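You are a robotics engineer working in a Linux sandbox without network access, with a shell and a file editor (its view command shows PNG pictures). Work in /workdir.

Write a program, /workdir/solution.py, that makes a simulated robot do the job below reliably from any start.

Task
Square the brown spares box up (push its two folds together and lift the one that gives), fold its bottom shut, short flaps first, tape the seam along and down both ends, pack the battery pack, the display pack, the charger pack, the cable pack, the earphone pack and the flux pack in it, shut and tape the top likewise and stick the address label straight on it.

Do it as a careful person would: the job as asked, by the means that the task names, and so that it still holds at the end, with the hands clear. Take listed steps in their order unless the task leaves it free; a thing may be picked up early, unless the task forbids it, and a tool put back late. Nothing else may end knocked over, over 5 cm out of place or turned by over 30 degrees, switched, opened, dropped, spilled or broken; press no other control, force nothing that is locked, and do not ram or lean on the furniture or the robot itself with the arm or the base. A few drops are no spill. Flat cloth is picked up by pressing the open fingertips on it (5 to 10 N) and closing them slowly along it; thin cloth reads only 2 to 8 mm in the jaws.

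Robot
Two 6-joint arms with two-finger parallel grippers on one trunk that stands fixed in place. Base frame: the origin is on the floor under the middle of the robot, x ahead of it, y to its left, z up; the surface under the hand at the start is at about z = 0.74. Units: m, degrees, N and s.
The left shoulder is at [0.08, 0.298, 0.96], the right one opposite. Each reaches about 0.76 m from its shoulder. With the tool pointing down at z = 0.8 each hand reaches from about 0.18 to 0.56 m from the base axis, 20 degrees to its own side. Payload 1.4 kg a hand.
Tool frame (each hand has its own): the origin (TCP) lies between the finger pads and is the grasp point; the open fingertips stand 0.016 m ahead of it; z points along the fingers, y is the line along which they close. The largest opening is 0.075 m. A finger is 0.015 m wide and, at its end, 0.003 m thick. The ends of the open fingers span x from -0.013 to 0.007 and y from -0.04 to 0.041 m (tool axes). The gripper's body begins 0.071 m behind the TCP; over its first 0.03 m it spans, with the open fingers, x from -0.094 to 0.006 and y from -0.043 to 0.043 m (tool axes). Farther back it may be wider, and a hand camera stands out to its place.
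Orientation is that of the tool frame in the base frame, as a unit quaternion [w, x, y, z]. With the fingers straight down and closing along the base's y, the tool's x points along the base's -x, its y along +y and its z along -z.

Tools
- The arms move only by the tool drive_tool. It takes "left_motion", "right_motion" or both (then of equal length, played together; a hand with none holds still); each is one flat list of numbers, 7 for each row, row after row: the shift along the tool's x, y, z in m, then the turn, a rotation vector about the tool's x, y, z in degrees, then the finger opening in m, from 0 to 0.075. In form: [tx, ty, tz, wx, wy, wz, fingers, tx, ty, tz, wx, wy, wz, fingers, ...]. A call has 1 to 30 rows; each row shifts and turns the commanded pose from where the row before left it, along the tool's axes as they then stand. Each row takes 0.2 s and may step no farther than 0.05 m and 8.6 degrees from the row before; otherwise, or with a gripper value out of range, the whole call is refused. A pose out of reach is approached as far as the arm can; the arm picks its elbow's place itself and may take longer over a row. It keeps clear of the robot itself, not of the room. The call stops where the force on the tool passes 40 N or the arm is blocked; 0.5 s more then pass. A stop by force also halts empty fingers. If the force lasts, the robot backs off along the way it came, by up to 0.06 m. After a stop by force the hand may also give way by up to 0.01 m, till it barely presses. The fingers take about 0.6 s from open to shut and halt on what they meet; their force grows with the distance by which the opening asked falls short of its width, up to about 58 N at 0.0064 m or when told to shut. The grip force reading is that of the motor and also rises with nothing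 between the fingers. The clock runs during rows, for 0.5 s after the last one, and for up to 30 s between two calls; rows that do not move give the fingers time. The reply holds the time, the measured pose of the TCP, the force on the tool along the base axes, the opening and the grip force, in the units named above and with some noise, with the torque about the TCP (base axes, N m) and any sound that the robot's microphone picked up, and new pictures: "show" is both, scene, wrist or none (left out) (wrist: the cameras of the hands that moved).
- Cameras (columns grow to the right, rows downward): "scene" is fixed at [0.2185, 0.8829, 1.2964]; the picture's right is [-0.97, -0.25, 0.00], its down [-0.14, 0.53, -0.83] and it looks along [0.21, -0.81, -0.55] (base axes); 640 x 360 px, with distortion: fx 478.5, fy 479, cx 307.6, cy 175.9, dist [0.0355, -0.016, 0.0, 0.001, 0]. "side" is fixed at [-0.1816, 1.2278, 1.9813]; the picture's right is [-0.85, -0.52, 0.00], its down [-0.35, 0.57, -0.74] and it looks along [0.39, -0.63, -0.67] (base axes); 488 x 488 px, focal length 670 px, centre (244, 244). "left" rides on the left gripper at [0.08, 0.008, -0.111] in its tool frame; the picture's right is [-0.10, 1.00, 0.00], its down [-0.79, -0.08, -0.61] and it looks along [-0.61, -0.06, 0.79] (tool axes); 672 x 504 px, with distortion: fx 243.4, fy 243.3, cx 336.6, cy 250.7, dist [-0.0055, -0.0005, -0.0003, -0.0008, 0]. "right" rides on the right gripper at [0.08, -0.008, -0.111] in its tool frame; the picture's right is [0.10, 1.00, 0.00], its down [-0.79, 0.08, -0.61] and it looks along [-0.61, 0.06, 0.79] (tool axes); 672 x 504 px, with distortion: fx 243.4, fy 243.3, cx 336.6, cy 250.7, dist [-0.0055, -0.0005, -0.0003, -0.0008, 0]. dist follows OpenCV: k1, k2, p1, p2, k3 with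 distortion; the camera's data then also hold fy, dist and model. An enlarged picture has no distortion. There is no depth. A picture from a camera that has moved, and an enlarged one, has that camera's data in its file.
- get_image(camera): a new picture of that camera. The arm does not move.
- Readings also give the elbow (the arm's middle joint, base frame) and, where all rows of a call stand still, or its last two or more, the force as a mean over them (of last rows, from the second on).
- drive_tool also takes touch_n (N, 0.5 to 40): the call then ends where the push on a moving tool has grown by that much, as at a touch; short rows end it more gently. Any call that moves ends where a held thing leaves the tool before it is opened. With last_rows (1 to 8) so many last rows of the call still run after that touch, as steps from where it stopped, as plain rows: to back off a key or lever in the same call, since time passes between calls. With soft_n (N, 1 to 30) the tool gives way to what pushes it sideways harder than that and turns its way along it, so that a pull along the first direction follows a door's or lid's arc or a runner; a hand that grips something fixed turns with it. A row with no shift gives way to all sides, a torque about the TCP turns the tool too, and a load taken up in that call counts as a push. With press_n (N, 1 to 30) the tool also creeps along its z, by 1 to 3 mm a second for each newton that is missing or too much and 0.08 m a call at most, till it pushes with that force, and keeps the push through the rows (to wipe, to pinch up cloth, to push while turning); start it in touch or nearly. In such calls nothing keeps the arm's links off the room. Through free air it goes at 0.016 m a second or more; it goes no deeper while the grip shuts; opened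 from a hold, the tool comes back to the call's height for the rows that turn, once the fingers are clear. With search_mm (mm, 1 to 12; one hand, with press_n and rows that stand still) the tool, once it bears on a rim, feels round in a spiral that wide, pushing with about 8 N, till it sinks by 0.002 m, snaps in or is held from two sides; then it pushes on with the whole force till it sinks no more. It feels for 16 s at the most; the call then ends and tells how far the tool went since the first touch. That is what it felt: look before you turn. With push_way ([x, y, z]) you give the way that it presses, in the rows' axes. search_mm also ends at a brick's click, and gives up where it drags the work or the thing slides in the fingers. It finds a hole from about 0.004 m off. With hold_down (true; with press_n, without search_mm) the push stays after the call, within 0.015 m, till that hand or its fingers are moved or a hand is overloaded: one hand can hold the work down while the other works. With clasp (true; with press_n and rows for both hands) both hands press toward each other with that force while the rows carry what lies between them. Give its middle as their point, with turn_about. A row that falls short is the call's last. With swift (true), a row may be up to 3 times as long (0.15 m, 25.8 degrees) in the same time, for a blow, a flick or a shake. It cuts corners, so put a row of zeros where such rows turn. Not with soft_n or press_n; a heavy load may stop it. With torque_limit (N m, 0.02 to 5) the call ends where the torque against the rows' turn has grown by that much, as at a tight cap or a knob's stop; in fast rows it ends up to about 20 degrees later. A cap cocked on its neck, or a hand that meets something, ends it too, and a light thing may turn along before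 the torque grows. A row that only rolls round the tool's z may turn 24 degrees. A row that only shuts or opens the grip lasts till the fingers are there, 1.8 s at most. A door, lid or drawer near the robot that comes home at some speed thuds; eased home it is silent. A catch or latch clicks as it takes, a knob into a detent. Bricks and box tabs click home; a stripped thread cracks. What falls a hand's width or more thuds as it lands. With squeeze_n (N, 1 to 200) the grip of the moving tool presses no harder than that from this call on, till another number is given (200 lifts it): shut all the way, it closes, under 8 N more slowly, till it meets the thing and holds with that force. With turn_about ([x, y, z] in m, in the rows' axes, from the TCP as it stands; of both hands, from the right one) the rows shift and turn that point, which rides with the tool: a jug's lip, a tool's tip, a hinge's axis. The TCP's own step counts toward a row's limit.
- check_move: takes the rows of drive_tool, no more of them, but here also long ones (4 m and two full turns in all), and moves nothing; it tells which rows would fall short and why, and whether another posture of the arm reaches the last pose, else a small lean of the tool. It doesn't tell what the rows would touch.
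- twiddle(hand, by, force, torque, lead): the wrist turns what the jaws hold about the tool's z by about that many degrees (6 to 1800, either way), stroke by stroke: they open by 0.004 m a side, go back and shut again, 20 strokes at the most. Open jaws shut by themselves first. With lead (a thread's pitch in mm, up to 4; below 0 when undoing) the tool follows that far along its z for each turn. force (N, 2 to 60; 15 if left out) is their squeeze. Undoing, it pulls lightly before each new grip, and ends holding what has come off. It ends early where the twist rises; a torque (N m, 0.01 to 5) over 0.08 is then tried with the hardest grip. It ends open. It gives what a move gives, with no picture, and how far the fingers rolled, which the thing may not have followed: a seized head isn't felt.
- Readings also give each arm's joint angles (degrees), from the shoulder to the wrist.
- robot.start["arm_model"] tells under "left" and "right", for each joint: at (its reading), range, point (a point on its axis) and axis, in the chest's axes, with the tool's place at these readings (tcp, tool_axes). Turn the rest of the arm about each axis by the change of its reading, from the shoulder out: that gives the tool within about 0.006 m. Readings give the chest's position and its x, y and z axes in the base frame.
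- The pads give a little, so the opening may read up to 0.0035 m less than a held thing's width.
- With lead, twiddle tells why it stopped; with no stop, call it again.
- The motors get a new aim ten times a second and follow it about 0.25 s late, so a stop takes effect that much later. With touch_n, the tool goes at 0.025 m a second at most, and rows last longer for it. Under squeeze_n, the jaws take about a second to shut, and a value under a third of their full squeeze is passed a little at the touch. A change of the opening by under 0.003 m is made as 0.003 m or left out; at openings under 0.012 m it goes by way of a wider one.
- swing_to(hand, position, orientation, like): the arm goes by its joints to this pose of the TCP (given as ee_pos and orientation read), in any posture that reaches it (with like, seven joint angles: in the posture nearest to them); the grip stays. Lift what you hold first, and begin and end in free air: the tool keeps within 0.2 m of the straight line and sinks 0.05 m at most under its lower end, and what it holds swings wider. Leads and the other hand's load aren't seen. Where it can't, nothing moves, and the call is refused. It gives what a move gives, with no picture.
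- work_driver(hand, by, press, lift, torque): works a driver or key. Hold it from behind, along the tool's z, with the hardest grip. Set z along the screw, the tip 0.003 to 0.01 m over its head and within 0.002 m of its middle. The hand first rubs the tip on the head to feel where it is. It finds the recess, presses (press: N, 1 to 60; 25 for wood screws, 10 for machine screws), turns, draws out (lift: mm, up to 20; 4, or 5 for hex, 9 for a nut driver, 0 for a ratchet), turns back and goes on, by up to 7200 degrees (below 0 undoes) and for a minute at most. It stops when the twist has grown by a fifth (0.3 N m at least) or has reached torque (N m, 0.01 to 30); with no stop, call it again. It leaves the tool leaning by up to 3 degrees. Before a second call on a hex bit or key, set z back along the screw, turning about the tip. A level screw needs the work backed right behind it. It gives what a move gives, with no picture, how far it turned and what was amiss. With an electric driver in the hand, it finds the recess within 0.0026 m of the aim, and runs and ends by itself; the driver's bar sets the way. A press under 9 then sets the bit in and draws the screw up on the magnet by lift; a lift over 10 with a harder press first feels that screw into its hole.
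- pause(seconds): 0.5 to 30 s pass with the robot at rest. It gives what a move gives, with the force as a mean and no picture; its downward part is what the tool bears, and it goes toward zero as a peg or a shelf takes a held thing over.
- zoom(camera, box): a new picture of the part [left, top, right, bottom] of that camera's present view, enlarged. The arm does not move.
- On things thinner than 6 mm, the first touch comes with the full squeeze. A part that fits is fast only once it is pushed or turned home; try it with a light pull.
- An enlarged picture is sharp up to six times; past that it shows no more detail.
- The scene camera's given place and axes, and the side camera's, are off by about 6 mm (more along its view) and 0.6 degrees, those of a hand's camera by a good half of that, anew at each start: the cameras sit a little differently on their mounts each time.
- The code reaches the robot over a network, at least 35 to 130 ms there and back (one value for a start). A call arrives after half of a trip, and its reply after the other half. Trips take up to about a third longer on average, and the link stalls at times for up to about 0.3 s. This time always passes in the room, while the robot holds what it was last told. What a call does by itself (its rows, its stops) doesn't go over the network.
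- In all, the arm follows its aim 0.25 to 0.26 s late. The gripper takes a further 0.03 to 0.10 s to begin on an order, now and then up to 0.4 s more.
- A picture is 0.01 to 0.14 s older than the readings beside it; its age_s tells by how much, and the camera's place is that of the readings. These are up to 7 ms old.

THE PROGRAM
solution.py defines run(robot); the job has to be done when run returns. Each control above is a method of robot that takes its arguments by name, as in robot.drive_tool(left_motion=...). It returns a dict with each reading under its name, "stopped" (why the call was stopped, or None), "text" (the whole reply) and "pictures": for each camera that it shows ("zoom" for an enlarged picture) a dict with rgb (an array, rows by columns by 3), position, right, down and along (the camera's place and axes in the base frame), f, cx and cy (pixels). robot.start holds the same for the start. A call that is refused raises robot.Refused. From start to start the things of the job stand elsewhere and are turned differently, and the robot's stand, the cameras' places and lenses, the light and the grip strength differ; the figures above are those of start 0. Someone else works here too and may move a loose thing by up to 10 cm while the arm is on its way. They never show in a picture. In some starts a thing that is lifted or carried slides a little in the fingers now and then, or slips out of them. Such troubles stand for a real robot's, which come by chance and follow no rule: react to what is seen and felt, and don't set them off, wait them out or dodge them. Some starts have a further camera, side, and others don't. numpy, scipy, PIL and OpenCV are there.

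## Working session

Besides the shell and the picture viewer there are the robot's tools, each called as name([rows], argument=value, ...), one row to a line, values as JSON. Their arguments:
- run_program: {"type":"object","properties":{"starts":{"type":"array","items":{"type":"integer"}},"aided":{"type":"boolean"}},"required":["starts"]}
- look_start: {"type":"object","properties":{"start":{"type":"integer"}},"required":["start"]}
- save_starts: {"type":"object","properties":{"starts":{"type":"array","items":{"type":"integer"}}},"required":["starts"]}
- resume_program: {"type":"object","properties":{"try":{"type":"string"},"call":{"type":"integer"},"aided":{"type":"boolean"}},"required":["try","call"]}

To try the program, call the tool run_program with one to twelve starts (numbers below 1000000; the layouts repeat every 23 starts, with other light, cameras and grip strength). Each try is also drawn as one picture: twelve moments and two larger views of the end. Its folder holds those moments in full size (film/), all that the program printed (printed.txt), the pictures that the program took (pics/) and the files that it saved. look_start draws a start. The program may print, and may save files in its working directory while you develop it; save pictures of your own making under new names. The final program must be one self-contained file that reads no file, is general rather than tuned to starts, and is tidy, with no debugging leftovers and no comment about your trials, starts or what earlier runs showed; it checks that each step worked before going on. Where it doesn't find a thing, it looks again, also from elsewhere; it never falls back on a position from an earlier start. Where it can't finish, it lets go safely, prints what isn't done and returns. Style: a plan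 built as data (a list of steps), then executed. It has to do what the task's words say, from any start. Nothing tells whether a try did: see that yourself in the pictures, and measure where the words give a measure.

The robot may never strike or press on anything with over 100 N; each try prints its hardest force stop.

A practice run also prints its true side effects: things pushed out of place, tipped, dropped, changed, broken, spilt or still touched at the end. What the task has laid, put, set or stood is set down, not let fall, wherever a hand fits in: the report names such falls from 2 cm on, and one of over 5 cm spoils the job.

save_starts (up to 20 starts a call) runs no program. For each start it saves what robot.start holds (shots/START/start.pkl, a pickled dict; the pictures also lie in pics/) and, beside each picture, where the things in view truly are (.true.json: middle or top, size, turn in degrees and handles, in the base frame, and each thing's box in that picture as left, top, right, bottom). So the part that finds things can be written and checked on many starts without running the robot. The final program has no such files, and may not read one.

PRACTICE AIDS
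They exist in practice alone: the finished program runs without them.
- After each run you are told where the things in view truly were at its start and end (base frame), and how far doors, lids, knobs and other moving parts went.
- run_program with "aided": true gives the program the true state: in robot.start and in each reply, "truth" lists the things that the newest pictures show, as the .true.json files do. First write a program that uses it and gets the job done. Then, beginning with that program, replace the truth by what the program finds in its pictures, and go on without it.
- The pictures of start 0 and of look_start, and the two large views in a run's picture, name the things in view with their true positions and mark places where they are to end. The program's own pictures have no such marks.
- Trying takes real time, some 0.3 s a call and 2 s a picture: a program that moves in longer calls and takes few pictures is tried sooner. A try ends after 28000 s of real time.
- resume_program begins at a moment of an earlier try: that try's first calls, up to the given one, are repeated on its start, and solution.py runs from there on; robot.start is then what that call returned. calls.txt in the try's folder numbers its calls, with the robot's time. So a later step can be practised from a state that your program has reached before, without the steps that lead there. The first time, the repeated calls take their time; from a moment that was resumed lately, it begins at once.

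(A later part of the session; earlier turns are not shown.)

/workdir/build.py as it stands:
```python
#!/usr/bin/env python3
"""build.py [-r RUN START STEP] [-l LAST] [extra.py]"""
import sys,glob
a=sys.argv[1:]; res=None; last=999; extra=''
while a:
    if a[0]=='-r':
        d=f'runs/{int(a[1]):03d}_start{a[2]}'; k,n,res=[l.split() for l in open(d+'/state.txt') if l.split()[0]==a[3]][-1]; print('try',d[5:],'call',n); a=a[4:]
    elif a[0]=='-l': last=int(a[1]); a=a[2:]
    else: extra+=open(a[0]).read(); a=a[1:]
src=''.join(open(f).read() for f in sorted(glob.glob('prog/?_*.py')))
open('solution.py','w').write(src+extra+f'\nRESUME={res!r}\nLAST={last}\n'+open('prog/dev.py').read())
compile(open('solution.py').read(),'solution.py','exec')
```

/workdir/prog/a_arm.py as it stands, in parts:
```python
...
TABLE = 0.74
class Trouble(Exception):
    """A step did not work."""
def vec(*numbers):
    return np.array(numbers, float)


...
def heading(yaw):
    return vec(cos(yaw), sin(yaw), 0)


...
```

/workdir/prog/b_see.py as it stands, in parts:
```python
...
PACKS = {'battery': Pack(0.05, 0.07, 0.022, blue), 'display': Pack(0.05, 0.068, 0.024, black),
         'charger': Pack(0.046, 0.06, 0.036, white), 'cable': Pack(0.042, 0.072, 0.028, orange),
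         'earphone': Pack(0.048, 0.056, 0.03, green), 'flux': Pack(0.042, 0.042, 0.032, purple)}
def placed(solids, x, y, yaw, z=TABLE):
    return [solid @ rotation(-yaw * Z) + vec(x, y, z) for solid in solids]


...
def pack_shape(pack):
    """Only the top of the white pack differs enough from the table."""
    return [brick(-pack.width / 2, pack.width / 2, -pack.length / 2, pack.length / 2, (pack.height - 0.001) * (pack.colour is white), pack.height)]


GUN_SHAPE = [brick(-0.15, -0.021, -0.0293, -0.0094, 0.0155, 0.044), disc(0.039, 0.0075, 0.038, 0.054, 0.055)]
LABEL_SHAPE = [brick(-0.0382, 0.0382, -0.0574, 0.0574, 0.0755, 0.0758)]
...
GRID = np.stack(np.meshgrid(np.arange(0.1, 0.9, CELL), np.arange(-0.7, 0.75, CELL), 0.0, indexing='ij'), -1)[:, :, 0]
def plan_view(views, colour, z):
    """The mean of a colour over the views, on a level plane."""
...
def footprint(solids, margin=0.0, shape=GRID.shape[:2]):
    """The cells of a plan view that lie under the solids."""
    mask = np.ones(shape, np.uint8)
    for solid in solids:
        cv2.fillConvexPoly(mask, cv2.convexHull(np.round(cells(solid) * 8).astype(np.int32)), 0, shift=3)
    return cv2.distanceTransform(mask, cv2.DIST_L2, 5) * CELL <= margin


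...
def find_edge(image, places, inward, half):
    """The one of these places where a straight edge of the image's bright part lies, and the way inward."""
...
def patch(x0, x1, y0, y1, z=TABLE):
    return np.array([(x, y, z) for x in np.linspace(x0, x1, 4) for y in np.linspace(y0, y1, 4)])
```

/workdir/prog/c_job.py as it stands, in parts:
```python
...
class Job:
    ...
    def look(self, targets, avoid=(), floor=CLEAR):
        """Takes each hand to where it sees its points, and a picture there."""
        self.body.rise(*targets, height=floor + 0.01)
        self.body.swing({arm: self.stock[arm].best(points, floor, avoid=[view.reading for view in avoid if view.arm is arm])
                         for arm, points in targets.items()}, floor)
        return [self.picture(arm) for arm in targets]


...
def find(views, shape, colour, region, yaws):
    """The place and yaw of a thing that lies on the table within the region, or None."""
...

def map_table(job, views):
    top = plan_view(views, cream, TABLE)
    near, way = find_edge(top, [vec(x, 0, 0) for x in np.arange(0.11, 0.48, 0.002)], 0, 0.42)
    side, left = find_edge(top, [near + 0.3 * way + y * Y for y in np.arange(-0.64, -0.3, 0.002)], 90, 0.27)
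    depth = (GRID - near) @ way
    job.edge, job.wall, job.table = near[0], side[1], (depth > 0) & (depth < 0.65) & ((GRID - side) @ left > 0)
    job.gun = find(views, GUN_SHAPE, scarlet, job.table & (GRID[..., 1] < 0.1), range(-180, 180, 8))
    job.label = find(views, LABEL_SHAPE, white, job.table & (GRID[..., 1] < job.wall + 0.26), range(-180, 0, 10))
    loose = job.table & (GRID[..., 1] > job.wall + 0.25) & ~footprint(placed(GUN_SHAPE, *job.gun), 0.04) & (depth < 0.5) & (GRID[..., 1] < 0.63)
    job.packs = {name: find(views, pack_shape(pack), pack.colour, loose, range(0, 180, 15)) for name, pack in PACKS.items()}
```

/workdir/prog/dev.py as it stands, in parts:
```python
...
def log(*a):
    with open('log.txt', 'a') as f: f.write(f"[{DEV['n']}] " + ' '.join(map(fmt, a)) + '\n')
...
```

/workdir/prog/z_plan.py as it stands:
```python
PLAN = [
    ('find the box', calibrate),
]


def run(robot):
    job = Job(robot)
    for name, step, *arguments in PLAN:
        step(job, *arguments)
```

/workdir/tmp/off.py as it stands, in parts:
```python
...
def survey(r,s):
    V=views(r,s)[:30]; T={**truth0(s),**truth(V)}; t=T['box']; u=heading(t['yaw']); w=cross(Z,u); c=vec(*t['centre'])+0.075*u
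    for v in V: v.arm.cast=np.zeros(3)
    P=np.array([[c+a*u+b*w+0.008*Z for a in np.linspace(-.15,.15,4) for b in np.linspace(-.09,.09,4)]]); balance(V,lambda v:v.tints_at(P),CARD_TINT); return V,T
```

```bash
cd /workdir && for f in e10 e12 e13 e14; do echo "#### $f"; cat exp/$f.py; done; cat tmp/off.py; cat tmp/p.py; cat tmp/x1.py
```

```text
#### e10
def boxframe(b):
    t=b.T['box']; c=V(*t['centre']); c[2]=0.74; u=az(t['yaw']); return c,u,cross(Z,u)
def crack(b,aL=35):
    c,u,v=boxframe(b)
    RL=frame(-Z*cosd(aL)+u*sind(aL),-v); RR=frame(-Z+0.05*v,-v)
    tip=lambda h: b.pose(h)[0]+b.pose(h)[1]@TIP
    L=c-0.125*u; Rr=c+0.278*u
    b.move(left=(*tipP(L+0.08*Z,RL),0),right=(*tipP(Rr+0.08*Z,RR),0))
    b.move(left=tipP(L+0.015*Z,RL),right=tipP(Rr+0.015*Z,RR),step=0.015)
    b.move(left=tipP(L-0.002*Z,RL),right=tipP(Rr-0.002*Z,RR),step=0.005)
    zl,zr=tip('left')[2]-0.74,tip('right')[2]-0.74
    b.move(left=tipP(L+(zl+0.001)*Z,RL),right=tipP(Rr+(zr+0.003)*Z,RR),step=0.005)
    L=c-0.112*u+zl*Z; Rr=c+0.264*u+(zr+0.003)*Z
    b.move(left=tipP(L+0.001*Z,RL),right=tipP(Rr,RR),step=0.005)
    def sq(F,z,n,d=0):
        b.move(n=n,left=tipP(L,RL),right=tipP(Rr+z*Z-d*u,RR),push=dict(left=(TIP,F*u-(4+0.3*F)*Z),right=(TIP,-F*u+(0.4+F*-z/0.37)*Z)))
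    sq(6,0,2); sq(6,0.03,4)
    for F in (15,28):
        sq(F,0.03,3); b.rep(F,['right']); boxrep(b)
    def arc(ths,Fs,out=0):
        P=[(*tipP(Rr+0.15*((cosd(t)-1)*u+(sind(t)-0.035)*Z)+out*u,RR),0,(TIP,-F*(u*cosd(t*0.4)+Z*sind(t*0.4)))) for t,F in zip(ths,Fs)]
        Q=[(*tipP(L,RL),0,(TIP,F*u-7*Z)) for F in Fs]
        b.play(dict(left=Q,right=P))
    ths=np.arange(14,96,4.); arc(ths,np.interp(ths,[14,25,60,95],[22,12,6,5])); b.rep('arc'); boxrep(b)
    b.call('pause',seconds=2)
    ths=np.arange(90,30,-6.); arc(ths,np.interp(ths,[30,60,90],[-6,0,2])); boxrep(b)
    arc([34],[0],0.06); boxrep(b)
    return zl,zr
def square(b,zl,zr):
    c,u,v=boxframe(b)
    RL=lambda a: frame(-Z*cosd(a)+u*sind(a),-v)
    g=0.03
    def notch(th,pre,a=None):
        a=a if a is not None else np.interp(th,[0,90,145],[45,40,22])
        z=-Z*cosd(a)-u*sind(a); e=u*cosd(a)-Z*sind(a); w=cosd(th)*u+sind(th)*Z
        K=c+0.11*u+(0.0035+zr)*Z+0.15*w+0.0035*Z+0.0035*u
        G=g+0.003
        up=K-u*G*(cosd(a)+sind(a)/np.tan(np.radians(max(th,90-a))))
        mid=up+e*G/2
        dg=unit(c-0.11*u-K)
        return (*tipP(mid+pre*dg,frame(z+0.15*v,-v)),g)
    th0=b.T['box left wall']['now']
    if th0<10: return
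    b.move(left=tipP(c-0.112*u+(zl-0.006)*Z,RL(45)),right=notch(th0,-0.05))
    b.move(right=notch(th0,0.01),step=0.008); b.rep('nest'); boxrep(b)
    b.play(dict(right=[notch(t,0.012) for t in np.arange(th0,116,4)])); b.rep('116'); boxrep(b)
    p,R,_=notch(116,0.012); b.move(right=(p-0.005*Z,R))
    b.move(left=tipP(c-0.112*u+(zl+0.003)*Z,RL(45))); b.move(left=tipP(c-0.26*u+0.09*Z,RL(45)),step=0.02); boxrep(b)
    def press(t):
        p,R,_=notch(t,0.006); return p-0.007*Z,R,g
    b.play(dict(right=[press(t) for t in np.arange(116,146,3)])); b.rep('145',['right']); boxrep(b)
    b.call('pause',seconds=7)
    b.play(dict(right=[press(t) for t in np.arange(142,100,-4)]+[notch(t,0) for t in (100,96,92)]+[notch(90,-d) for d in(0.02,0.04,0.06)])); boxrep(b)
def run(robot):
    b=B(robot); zl,zr=crack(b); square(b,zl,zr)
#### e12
def boxframe(b):
    t=b.T['box']; c=V(*t['centre']); c[2]=0.74; u=az(t['yaw']); return c,u,cross(Z,u)
def run(robot):
    b=B(robot); c,u,v=boxframe(b)
    def H(s): return frame(s*u*0.75-0.62*Z+0.3*v,-v)
    m=c+0.0785*Z-0.033*v
    def both(m,gap,F=0,**k):
        b.move(left=(*tipP(m-(0.1135+gap)*u,H(1)),0),right=(*tipP(m+(0.1135+gap)*u,H(-1)),0),push=dict(left=(TIP,F*u),right=(TIP,-F*u)),**k)
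    both(m+0.03*Z,0.04); both(m,0.012,step=0.02); both(m,0,step=0.005); both(m,0,4,n=3); b.rep('clasp'); boxrep(b)
    for z in(0.03,0.06,0.09,0.12): both(m+z*Z,0,4,step=0.01); boxrep(b)
    b.rep('up'); b.zoom('side',m+0.1*Z,0.3)
    both(m+0.12*Z,0,2,n=3); boxrep(b);both(m+0.12*Z,0,0.5,n=3); boxrep(b)
#### e13
def look(b):
    b.T={k:v for k,v in b.T.items() if not k.startswith('box')}; b.call('get_image',camera='side'); T=dict(b.T); boxrep(b); b.T={**T,**b.T}
def part(b,side,end):
    for k in (f'box {side} {end} flap',f'box {side} wall'):
        if k in b.T: return V(*b.T[k]['centre'])
def run(robot):
    b=B(robot); u=az(-90); v=cross(Z,u)
    def H(s): return frame(s*u*0.75-0.62*Z+0.3*v,-v)
    def both(m,gap,F=0,**k):
        b.move(left=(*tipP(m-(0.1135+gap)*u,H(1)),0),right=(*tipP(m+(0.1135+gap)*u,H(-1)),0),push=dict(left=(TIP,F*u),right=(TIP,-F*u)),**k)
    m=V(0.40,0.03,0.9385); both(m,0,4,step=0.02); m[2]=0.74+0.124+0.033-0.002; both(m,0,4,step=0.01); both(m,0.03,step=0.01)
    look(b); L=part(b,'left','bottom'); R=part(b,'right','bottom'); print(L,R)
    hinge=0.74+0.124+0.045; c=(L+R)/2; c[2]=hinge; u=unit((R-L)*V(1,1,0)); v=cross(Z,u)
    th=b.T['box right wall']['now']
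    def P(s,d,z,g,skew=0,w=0):
        R=rot(Z,skew)@frame(-Z+0.3*v,-v); return (*tipP(c+s*d*u+z*Z+w*v,R),g)
    b.move(left=P(-1,0.16,0.1,0.07),right=P(1,0.16,0.1,0.07))
    sk=90-th
    b.move(left=P(-1,0.111,0.1,0.07,sk),right=P(1,0.111,0.1,0.07,sk))
    b.move(left=P(-1,0.111,0.045,0.07,sk),right=P(1,0.111,0.045,0.07,sk),step=0.015)
    b.move(left=P(-1,0.111,0.045,0,sk),right=P(1,0.111,0.045,0,sk),n=4); b.rep('pinch'); look(b)
    c=V(0.40,0.03,hinge); u=az(-85); v=cross(Z,u)
    b.move(left=P(-1,0.111,0.055,0),right=P(1,0.111,0.055,0),step=0.01); look(b)
    b.move(left=P(-1,0.111,0.055,0,-62),right=P(1,0.111,0.055,0,-62),turn=5); b.rep('skew'); look(b)
    b.call('pause',seconds=5)
    b.move(left=P(-1,0.111,0.055,0),right=P(1,0.111,0.055,0),turn=5); b.move(left=P(-1,0.111,0.044,0),right=P(1,0.111,0.044,0),step=0.005); look(b)
    b.move(right=P(1,0.111,0.044,0.07),n=3); b.move(right=P(1,0.111,0.1,0.07)); look(b)
#### e14
def run(robot):
    b=B(robot)
    hinge=0.909; c=V(0.42,0.03,hinge); u=az(-72); v=cross(Z,u)
    def P(s,d,z,g,skew=0,w=0):
        R=rot(Z,skew)@frame(-Z+0.3*v,-v); return (*tipP(c+s*d*u+z*Z+w*v,R),g)
    b.move(left=P(-1,0.111,0.055,0),right=P(1,0.111,0.055,0),step=0.01)
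    b.move(left=P(-1,0.111,0.055,0,62),right=P(1,0.111,0.055,0,62),turn=5); b.rep('skew'); look(b)
    b.call('pause',seconds=5)
    b.move(left=P(-1,0.111,0.055,0,5),right=P(1,0.111,0.055,0,5),turn=5); b.move(left=P(-1,0.111,0.044,0,5),right=P(1,0.111,0.044,0,5),step=0.005); look(b)
    b.move(left=P(-1,0.111,0.044,0.04),right=P(1,0.111,0.044,0.04),n=3); b.move(left=P(-1,0.111,0.1,0.04),right=P(1,0.111,0.1,0.04)); look(b)
    t=b.T['box inside']; c=V(*t['top']); c[2]=hinge; u=az(t['yaw']); u*=-np.sign(u[1]); v=cross(Z,u)
    def F(s,phi,r,tilt=28,out=0):
        R=frame(-Z*cosd(tilt)-s*u*sind(tilt),s*u)
        return (*tipP(c+s*u*(0.11+out-r*sind(phi))+Z*r*cosd(phi),R),0.075)
    b.move(left=F(-1,0,0.1,out=0.03),right=F(1,0,0.1,out=0.03))
    b.move(left=F(-1,0,0.06,out=0.025),right=F(1,0,0.06,out=0.025)); b.rep('pre'); look(b)
    for a,e in((0,45),(45,90),(90,136)):
        ph=np.arange(a,e,7.5)+7.5
        b.play({h:[F(s,p,np.interp(p,[0,60,140],[0.06,0.058,0.05])) for p in ph] for h,s in(('left',-1),('right',1))}); b.rep(e); look(b)
    b.call('pause',seconds=6)
    b.play({h:[F(s,p,0.05) for p in (130,115,100,85,70,55,40)] for h,s in(('left',-1),('right',1))}); look(b)
    b.move(left=F(-1,0,0.1,out=0.03),right=F(1,0,0.1,out=0.03)); look(b)
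"""offline access to the program and to a run's pictures"""
import glob,pickle,os,sys,json,time
exec(''.join(open(f).read() for f in sorted(glob.glob('/workdir/prog/?_*.py'))))
np.set_printoptions(suppress=True,precision=4,linewidth=200)
def log(*a): print(*[np.round(x,4) if isinstance(x,(float,np.ndarray)) else x for x in a])
def rdir(n,s=None): return sorted(glob.glob(f'/workdir/runs/{n:03d}_start{"*" if s is None else s}'))[0]
def raw(n,s=None):
    out=[]
    with open(rdir(n,s)+'/shots.pkl','rb') as f:
        while True:
            try: P=pickle.load(f)
            except EOFError: return out
            out.append(P)
def rgb(P): return cv2.imdecode(P['jpg'],1)
def views(n,s=None,sel=lambda P:True,errors_from=-1):
    R=raw(n,s); arms={'left':Arm('left',1),'right':Arm('right',-1)}; out=[]
    for P in R:
        if P['cam'] in arms and not P['zoom'] and sel(P):
            a=arms[P['cam']]; a.__dict__.update(P["arms"][a.name]); a.errors=np.r_[a.errors,np.zeros(18-len(a.errors))]; v=View(a,dict(P,rgb=rgb(P))); v.n=P['n']; v.truth={t['name'].replace('brown spares ',''):t for t in P['truth'] or []}; out.append(v)
    for a in arms.values(): a.__dict__.update(R[errors_from]["arms"][a.name]); a.errors=np.r_[a.errors,np.zeros(18-len(a.errors))]
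    for v in out: v.locate()
    return out
def truth(V):
    T={}
    for v in V: T.update(v.truth)
    return T
def tile(ims,cols,w=None,labels=None,out='/workdir/tmp/m.png'):
    ims=[np.clip(i,0,255).astype(np.uint8) for i in ims]; ims=[np.dstack([i]*3) if i.ndim==2 else i for i in ims]
    w=w or ims[0].shape[1]; ims=[cv2.resize(i,(w,round(w*i.shape[0]/i.shape[1])),interpolation=cv2.INTER_AREA if w<i.shape[1] else cv2.INTER_CUBIC) for i in ims]; h=max(i.shape[0] for i in ims)
    ims=[np.ascontiguousarray(np.pad(i,((0,h-i.shape[0]),(0,0),(0,0)))) for i in ims]
    for i,l in zip(ims,labels or []): cv2.putText(i,str(l),(3,13),0,0.45,(255,255,0))
    while len(ims)%cols: ims.append(ims[0]*0)
    cv2.imwrite(out,np.vstack([np.hstack(ims[i:i+cols]) for i in range(0,len(ims),cols)])[...,::-1])
def draw(v,solids,im=None,col=(0,255,0)):
    im=np.ascontiguousarray(np.clip(v.rgb,0,255).astype(np.uint8)) if im is None else im
    for s in solids:
        p=v.project(np.asarray(s)); cv2.polylines(im,[np.round(cv2.convexHull(np.clip(p,-3000,3000).astype(np.float32))*8).astype(np.int32)],True,col,1,cv2.LINE_AA,3)
    return im
def up(im): return im[::-1,::-1]
if os.path.exists('/workdir/tmp/m.png'): os.remove('/workdir/tmp/m.png')
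import warnings; warnings.simplefilter('ignore')
def mosaic(V,z,res=0.003,x=(0.1,0.9),y=(-0.62,0.68)):
    G=np.stack(np.meshgrid(np.arange(*x,res),np.arange(*y,res),z,indexing='ij'),-1)[:,:,0]; S=[]
    for v in V:
        im,ok=v.spread_out(v.rgb,G); ok&=np.linalg.norm(G-v.place,axis=2)<3*(v.place[2]-z); ok&=(G-v.place)@v.axes[:,2]>0.05
        S.append(np.where(ok[...,None],im,np.nan))
    im=np.clip(up(np.nan_to_num(np.nanmedian(S,0))),0,255).astype(np.uint8).copy()
    for a in np.arange(np.ceil(x[0]*10)/10,x[1],0.1): cv2.putText(im,f'-{a:.1f}',(0,int((x[1]-a)/res)+3),0,0.33,(255,0,0))
    for a in np.arange(np.ceil(y[0]*10)/10,y[1],0.1): cv2.putText(im,f'|{a:.1f}',(int((y[1]-a)/res)-1,im.shape[0]-4),0,0.33,(255,0,0))
    return im
SURVEYS=[(60,s) for s in (0,1,2,4,5,6,8,9,10,11)]
def crop(v,p,half,im=None,size=110):
    c=v.project(np.array(p,float)); r=half*243/max((p-v.place)@v.axes[:,2],0.02)
    M=np.array([[size/2/r,0,size/2-c[0]*size/2/r],[0,size/2/r,size/2-c[1]*size/2/r]])
    return cv2.warpAffine(np.clip(v.rgb if im is None else im,0,255).astype(np.uint8),M,(size,size),flags=cv2.INTER_CUBIC)
def sees(v,p): return sample(v.clear,v.project(np.array(p,float))[None,None])[0,0]>0 and (p-v.place)@v.axes[:,2]>0.05

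exec(open('/workdir/tmp/lay.py').read().split("\n",1)[1].split("if __name__")[0].replace('def truth','def truth0').replace('V(','vec(').replace('az(','heading('))
def survey(r,s):
    V=views(r,s)[:30]; T={**truth0(s),**truth(V)}; t=T['box']; u=heading(t['yaw']); w=cross(Z,u); c=vec(*t['centre'])+0.075*u
    for v in V: v.arm.cast=np.zeros(3)
    P=np.array([[c+a*u+b*w+0.008*Z for a in np.linspace(-.15,.15,4) for b in np.linspace(-.09,.09,4)]]); balance(V,lambda v:v.tints_at(P),CARD_TINT); return V,T
#!/usr/bin/env python3
"""p.py RUN[:START] cols width [a:b | index | cam | n=a-b]"""
exec(open('/workdir/tmp/off.py').read())
r=sys.argv[1].split(':'); R=raw(int(r[0]),r[1] if len(r)>1 else None); S=R
for s in sys.argv[4:]:
    if s.startswith('n='): a,b=s[2:].split('-'); S=[P for P in S if int(a)<=P['n']<=int(b)]
    elif ':' in s: S=S[slice(*[int(x) if x else None for x in s.split(':')])]
    elif s[0].isdigit(): S=[P for P in S if P['n'] in map(int,s.split(','))]
    elif s=='zoom': S=[P for P in S if P['zoom']]
    else: S=[P for P in S if P['cam'] in s.split(',')]
print(len(R),len(S)); tile([rgb(P) for P in S],int(sys.argv[2]),int(sys.argv[3]),[f"{P['n']} {P['cam']}" for P in S])
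def touches(job):
    b=job.body; x,y,yaw,_=job.box; c=vec(x,y,0); u=heading(yaw); v=cross(Z,u)
    for arm in job.arms:
        s=arm.side
        for du,dv,z,xx in ((0.11,0.06,-Z+0.2*X,-X),(0.08,-0.01,-Z+0.3*X-0.5*s*Y,-X+0.5*s*Y),(0.1,0.03,-Z+0.3*X,s*Y)):
            p=c-s*du*u+dv*v+0.752*Z; p[0]=np.clip(p[0],0.3,0.5); A=arm.lean(p,z,xx)
            b.hover({arm:Goal(p,A,0)},LOW_CLEAR+0.02); b.move({arm:Goal(p+0.015*Z,A)}); b.move({arm:Goal(p-0.008*Z,A,None,-2*Z)},0.004)
            log('touch',arm.name,((arm.at()-p)*1000).round(1)); job.picture(arm)
        b.hover({arm:Goal(vec(0.3,0.25*s,0.95),frame(-Z+0.3*X,-X))})
PLAN.append(('touch',touches))
```

View /workdir/start0/pics/000_side.png

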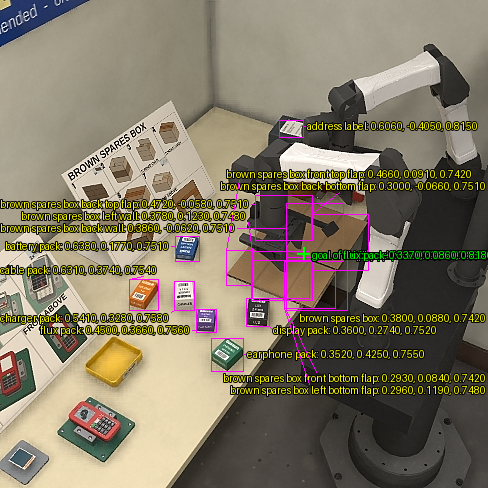

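```bash
cd /workdir && cat tmp/lay.py | head -60; ls runs | tail -15; ls shots; ls tmp
```

```text
exec(open('/workdir/tmp/vis.py').read())
def truth(s):
    T={}
    for f in sorted(glob.glob(f'/workdir/shots/{s}/pics/*.true.json')):
        J=json.load(open(f)); J=J if isinstance(J,list) else J.get('things',J)
        for t in J: T[t['name'].replace('brown spares ','')]=t
    if 'box' not in T: t=T['box inside']; T['box']=dict(centre=list(V(*t['top'][:2],0.742)+0.042*cross(Z,az(t['yaw']))),yaw=t['yaw'])
    return T
if __name__=='__main__':
    S=300; tiles=[]
    for s in range(23):
        T=truth(s); im=np.full((230,390,3),255,np.uint8)
        px=lambda p:(int((0.7-p[1])*S),int(225-(p[0]-0.1)*S))
        def box(c,yaw,x0,x1,y0,y1,col,th=1):
            u=az(yaw);v=cross(Z,u);c=V(*c); P=[px(c+a*u+b*v) for a,b in((x0,y0),(x1,y0),(x1,y1),(x0,y1))]
            cv2.polylines(im,[np.array(P)],True,col,1) if th>0 else cv2.fillPoly(im,[np.array(P)],col)
        for y in(0.3,-0.3): cv2.circle(im,px((0.06,y)),int(0.53*S),(210,210,210),1)
        t=T['box']; box(t['centre'],t['yaw'],-0.11,0.26,-0.123,0.123,(40,100,160)); box(t['centre'],t['yaw'],-0.11,0.11,-0.048,0.048,(40,100,160))
        for n,col in dict(battery=(200,60,0),display=(0,0,0),charger=(170,170,170),cable=(0,130,255),earphone=(0,160,0),flux=(160,0,160)).items():
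            if n+' pack' in T: t=T[n+' pack']; a,b,_=t['size']; box(t['centre'],t['yaw'],-a/2,a/2,-b/2,b/2,col,-1)
        if 'address label' in T: t=T['address label']; box(t['centre'],t['yaw'],-0.038,0.038,-0.057,0.057,(0,0,0))
        if 'red tape gun' in T: t=T['red tape gun']; box(t['centre'],t['yaw'],-0.153,0.153,-0.06,0.06,(0,0,255))
        cv2.drawMarker(im,px((0.42,0)),(0,0,255)); cv2.putText(im,str(s)+(' side' if glob.glob(f'shots/{s}/pics/000_side.png') else ''),(3,14),0,0.5,(0,0,0)); cv2.rectangle(im,(0,0),(389,229),(0,0,0)); tiles.append(im)
        0 and print(s,T['box']['centre'][:2],T['box']['yaw'],[k for k in T if 'box' not in k and 'pack' not in k],[n for n in 'battery display charger cable earphone flux'.split() if n+' pack' not in T])
    tiles.append(tiles[0]*0)
    cv2.imwrite('tmp/m.png',np.vstack([np.hstack(tiles[i:i+4]) for i in range(0,24,4)]))
058_start12
058_start20
058_start7
059_start20
059_start3
060_start0
060_start1
060_start10
060_start11
060_start2
060_start4
060_start5
060_start6
060_start8
060_start9
0
1
10
11
12
13
14
15
16
17
18
19
2
20
21
22
3
4
5
6
7
8
9
M.pkl
a.py
c1.py
c2.py
c3.py
c4.py
hm.py
k.py
k2.py
k3.py
k4.py
k5.py
lay.py
m.py
m1.png
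m2.png
mont.py
off.py
ov.py
p.py
t.py
vis.py
x1.py
```

```bash
cd /workdir && python3 tmp/lay.py && cat > tmp/edges.py <<'E'
exec(open('/workdir/tmp/off.py').read())
for s in range(23):
    T=truth0(s); t=T['box']; c=vec(*t['centre'])+0.075*heading(t['yaw']); g=T.get('red tape gun'); l=T.get('address label')
    print(s,'flat',c[:2].round(2),round(t['yaw']),'gun',g and (np.round(g['centre'][:2],2),round(g['yaw'])),'label',l and (np.round(l['centre'][:2],2),round(l['yaw'])), ' '.join(f"{k[:2]}({T[k+' pack']['centre'][0]:.2f},{T[k+' pack']['centre'][1]:.2f})" for k in PACKS if k+' pack' in T))
E
python3 tmp/lay.py; cp tmp/m.png tmp/m1.png; python3 tmp/edges.py
```

```text
0 flat [0.38 0.01] -88 gun None label (array([ 0.61, -0.4 ]), -83) ba(0.64,0.18) di(0.36,0.27) ch(0.54,0.33) ca(0.63,0.37) ea(0.35,0.42) fl(0.45,0.37)
1 flat [ 0.37 -0.02] -59 gun None label (array([ 0.49, -0.45]), -92) ba(0.26,0.26) di(0.60,0.36) ch(0.24,0.43) ca(0.50,0.32) ea(0.47,0.25) fl(0.35,0.36)
2 flat [ 0.5  -0.05] -59 gun None label (array([ 0.71, -0.43]), -81) ba(0.39,0.26) di(0.51,0.29) ch(0.49,0.41) ca(0.65,0.10) ea(0.70,0.38) fl(0.62,0.22)
3 flat [ 0.34 -0.04] -88 gun None label (array([ 0.5 , -0.45]), -90) ba(0.46,0.32) di(0.28,0.26) ch(0.23,0.39) ca(0.54,0.14) ea(0.35,0.36) fl(0.59,0.30)
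4 flat [0.36 0.06] -104 gun None label (array([ 0.61, -0.26]), -118) ba(0.55,0.42) di(0.35,0.52) ch(0.46,0.30) ca(0.41,0.41) ea(0.24,0.37) fl(0.33,0.33)
5 flat [ 0.41 -0.05] -79 gun None label (array([ 0.59, -0.45]), -92) ba(0.43,0.41) di(0.69,0.36) ch(0.47,0.29) ca(0.61,0.09) ea(0.36,0.20) fl(0.66,0.24)
6 flat [0.34 0.01] -84 gun None label (array([ 0.58, -0.45]), -86) ba(0.32,0.26) di(0.63,0.26) ch(0.44,0.34) ca(0.31,0.38) ea(0.23,0.30) fl(0.50,0.17)
7 flat [0.36 0.03] -90 gun None label (array([ 0.5, -0.4]), -90) ba(0.23,0.28) di(0.28,0.46) ch(0.56,0.05) ca(0.52,0.19) ea(0.55,-0.05) fl(0.32,0.25)
8 flat [0.33 0.03] -85 gun None label (array([ 0.56, -0.4 ]), -92) ba(0.54,0.06) di(0.34,0.29) ch(0.34,0.49) ca(0.45,0.46) ea(0.54,0.37) fl(0.63,0.31)
9 flat [0.51 0.06] -98 gun (array([ 0.51, -0.2 ]), 1) label (array([ 0.66, -0.35]), -91) ba(0.43,0.49) di(0.71,0.35) ch(0.71,0.20) ca(0.60,0.47) ea(0.55,0.31) fl(0.50,0.41)
10 flat [0.39 0.07] -104 gun None label (array([ 0.48, -0.4 ]), -95) ba(0.23,0.28) di(0.28,0.39) ch(0.61,0.25) ca(0.29,0.49) ea(0.56,0.38) fl(0.42,0.33)
11 flat [0.44 0.07] -84 gun None label (array([ 0.67, -0.35]), -82) ba(0.61,0.34) di(0.41,0.39) ch(0.50,0.33) ca(0.61,0.17) ea(0.71,0.29) fl(0.65,0.49)
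12 flat [0.32 0.09] -85 gun (array([ 0.49, -0.2 ]), 7) label (array([ 0.51, -0.35]), -93) ba(0.39,0.52) di(0.60,0.45) ch(0.41,0.37) ca(0.56,0.15) ea(0.57,0.30) fl(0.53,0.07)
13 flat [0.46 0.08] -90 gun None label (array([ 0.6 , -0.35]), -90) ba(0.34,0.51) di(0.39,0.36) ch(0.68,0.43) ca(0.63,0.25) ea(0.62,0.51) fl(0.57,0.41)
14 flat [0.51 0.05] -71 gun None label (array([ 0.72, -0.32]), -119) ba(0.34,0.35) di(0.44,0.55) ch(0.56,0.31) ca(0.70,0.35) ea(0.66,0.22) fl(0.47,0.40)
15 flat [ 0.3  -0.03] -82 gun None label (array([ 0.62, -0.38]), -114) ba(0.23,0.26) di(0.29,0.35) ch(0.50,0.24) ca(0.38,0.26) ea(0.55,0.40) fl(0.47,0.06)
16 flat [ 0.34 -0.04] -90 gun None label (array([ 0.57, -0.45]), -94) ba(0.42,0.27) di(0.36,0.38) ch(0.62,0.21) ca(0.57,0.33) ea(0.51,0.20) fl(0.33,0.28)
17 flat [0.32 0.07] -90 gun None label (array([ 0.47, -0.36]), -89) ba(0.20,0.39) di(0.54,0.41) ch(0.33,0.34) ca(0.31,0.49) ea(0.51,0.16) fl(0.50,0.30)
18 flat [0.35 0.11] -78 gun None label (array([ 0.55, -0.35]), -91) ba(0.61,0.40) di(0.38,0.57) ch(0.61,0.12) ca(0.43,0.39) ea(0.52,0.47) fl(0.54,0.21)
19 flat [0.44 0.01] -102 gun None label (array([ 0.62, -0.4 ]), -93) ba(0.35,0.38) di(0.70,0.37) ch(0.59,0.34) ca(0.68,0.25) ea(0.45,0.36) fl(0.48,0.27)
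20 flat [0.34 0.06] -11 gun None label (array([ 0.31, -0.4 ]), -88) ba(0.30,0.26) di(0.23,0.40) ch(0.42,0.29) ca(0.60,0.40) ea(0.31,0.47) fl(0.38,0.36)
21 flat [ 0.44 -0.03] -55 gun None label (array([ 0.67, -0.43]), -58) ba(0.31,0.25) di(0.30,0.37) ch(0.58,0.06) ca(0.63,0.32) ea(0.59,0.17) fl(0.54,0.28)
22 flat [ 0.46 -0.07] -90 gun None label (array([ 0.6, -0.5]), -90) ba(0.60,0.32) di(0.38,0.30) ch(0.54,0.17) ca(0.62,0.23) ea(0.63,-0.14) fl(0.64,0.06)
```

View /workdir/tmp/m1.png

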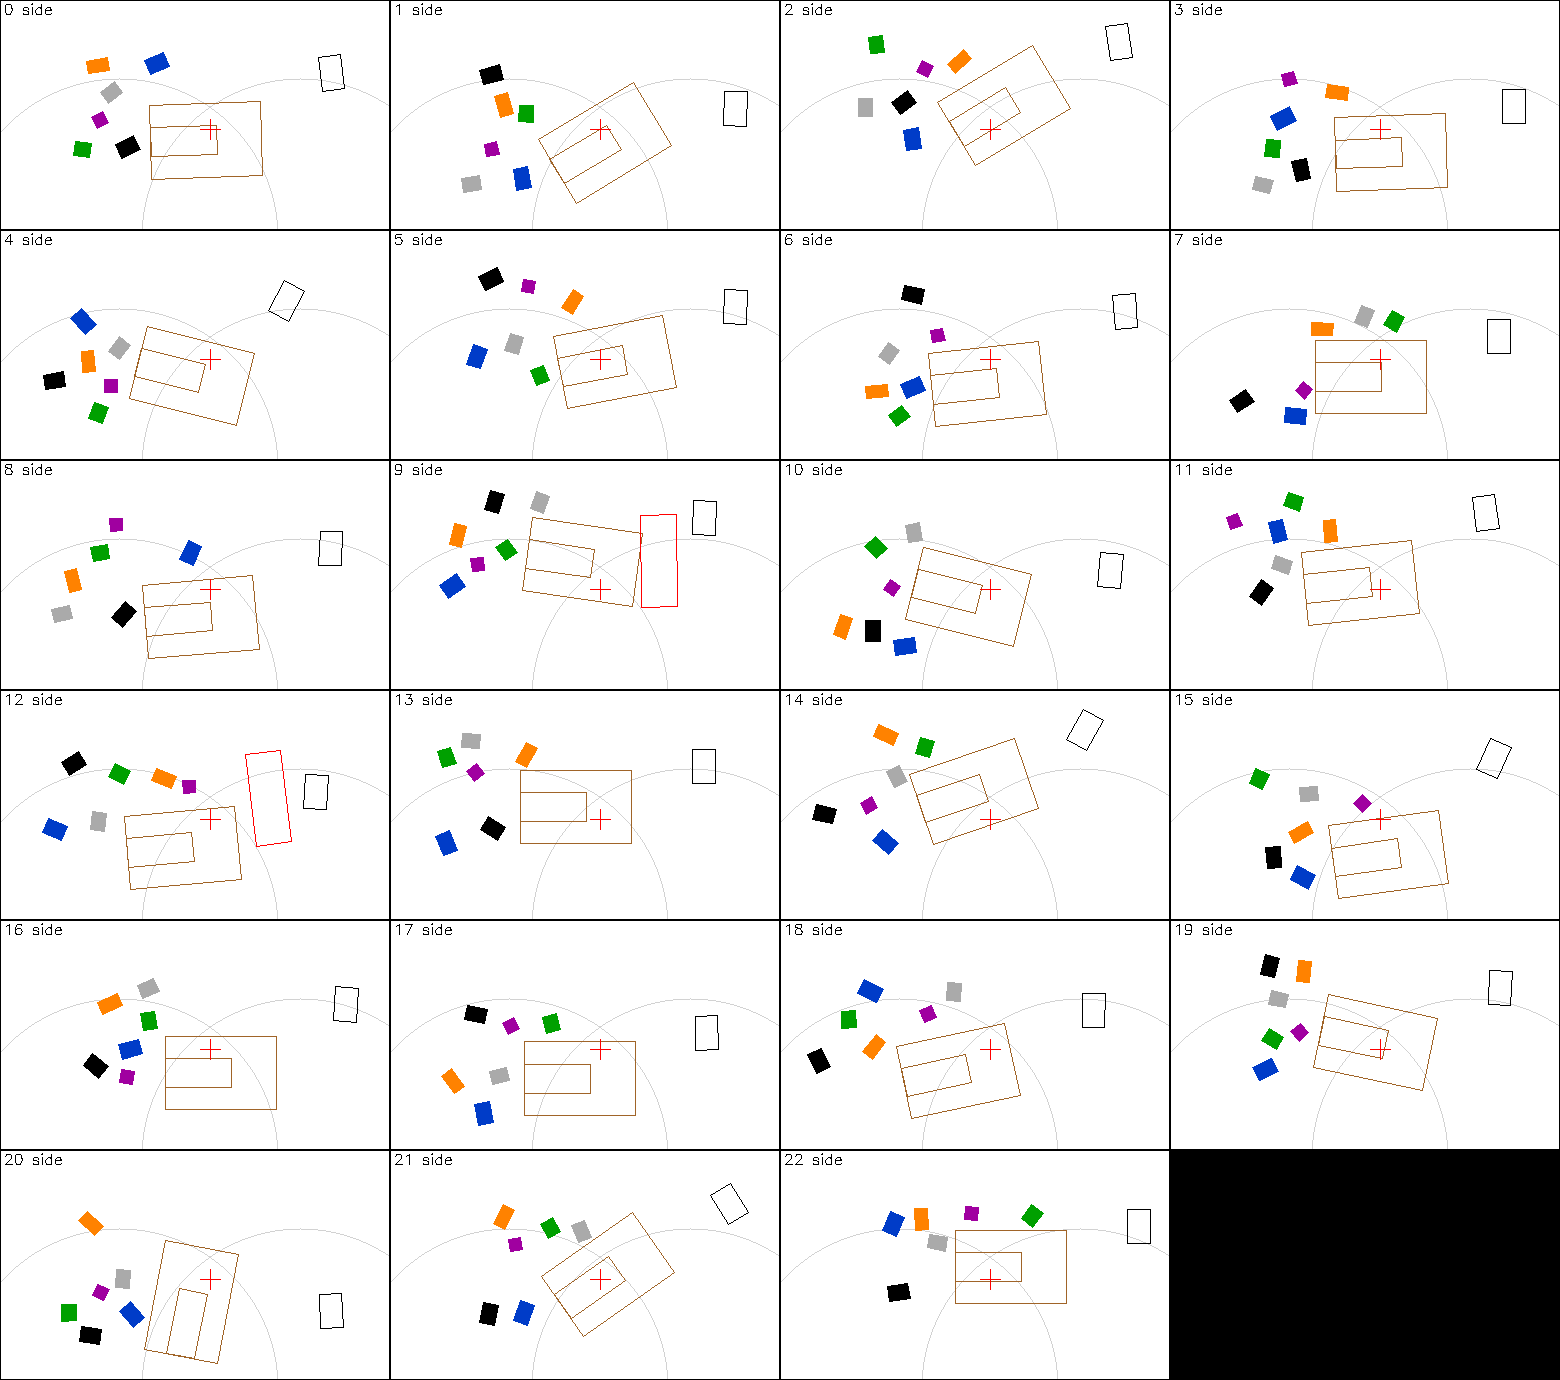

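```bash
cd /workdir && python3 - <<'E'
s=open('prog/c_job.py').read()
i=s.index('def map_table')
s=s[:i]+'''def survey(job):
    """Looks over the table till its edges, the tape gun, the label and all packs are found."""
    views, sides = [], {job.left: patch(0.2, 0.75, 0.05, 0.6), job.right: patch(0.22, 0.78, -0.5, 0)}
    for _ in range(3):
        for _ in range(3):
            views += job.look(sides, views)
        seen = job.survey + views
        top = plan_view(seen, cream, TABLE)
        near, way = find_edge(top, [vec(x, 0, 0) for x in np.arange(0.11, 0.48, 0.002)], 0, 0.42)
        side, left = find_edge(top, [near + 0.3 * way + y * Y for y in np.arange(-0.64, -0.3, 0.002)], 90, 0.27)
        job.edge, job.wall, job.depth = near[0], side[1], (GRID - near) @ way
        job.table = (job.depth > 0) & (job.depth < 0.65) & ((GRID - side) @ left > 0)
        job.gun = find(seen, GUN_SHAPE, scarlet, job.table & (GRID[..., 1] < 0.1), range(-180, 180, 8))
        job.label = find(seen, LABEL_SHAPE, white, job.table & (GRID[..., 1] < job.wall + 0.26), range(-180, 0, 10))
        if job.gun is not None and job.label is not None:
            job.loose = job.table & (job.depth < 0.5) & (GRID[..., 1] > job.wall + 0.25) & (GRID[..., 1] < 0.63)
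            job.loose &= ~footprint(placed(GUN_SHAPE, *job.gun), 0.04)
            job.packs = {name: find(seen, pack_shape(pack), pack.colour, job.loose, range(0, 180, 15)) for name, pack in PACKS.items()}
            log('survey', job.edge, job.wall, job.gun, job.label, job.packs)
            if all(pose is not None for pose in job.packs.values()):
                job.top = top
                return
        job.survey = []
    raise Trouble('the tape gun, the label or a pack was not found')
'''
open('prog/c_job.py','w').write(s)
s=open('prog/z_plan.py').read()
s=s.replace("    ('find the box', calibrate),\n","    ('find the box', calibrate),\n    ('find the other things', survey),\n")
open('prog/z_plan.py','w').write(s)
E
./build.py; df -h /workdir | tail -1; du -sh runs
```

```text
/dev/vda        252G  3.0G   79G   4% /
1.5G	runs
```

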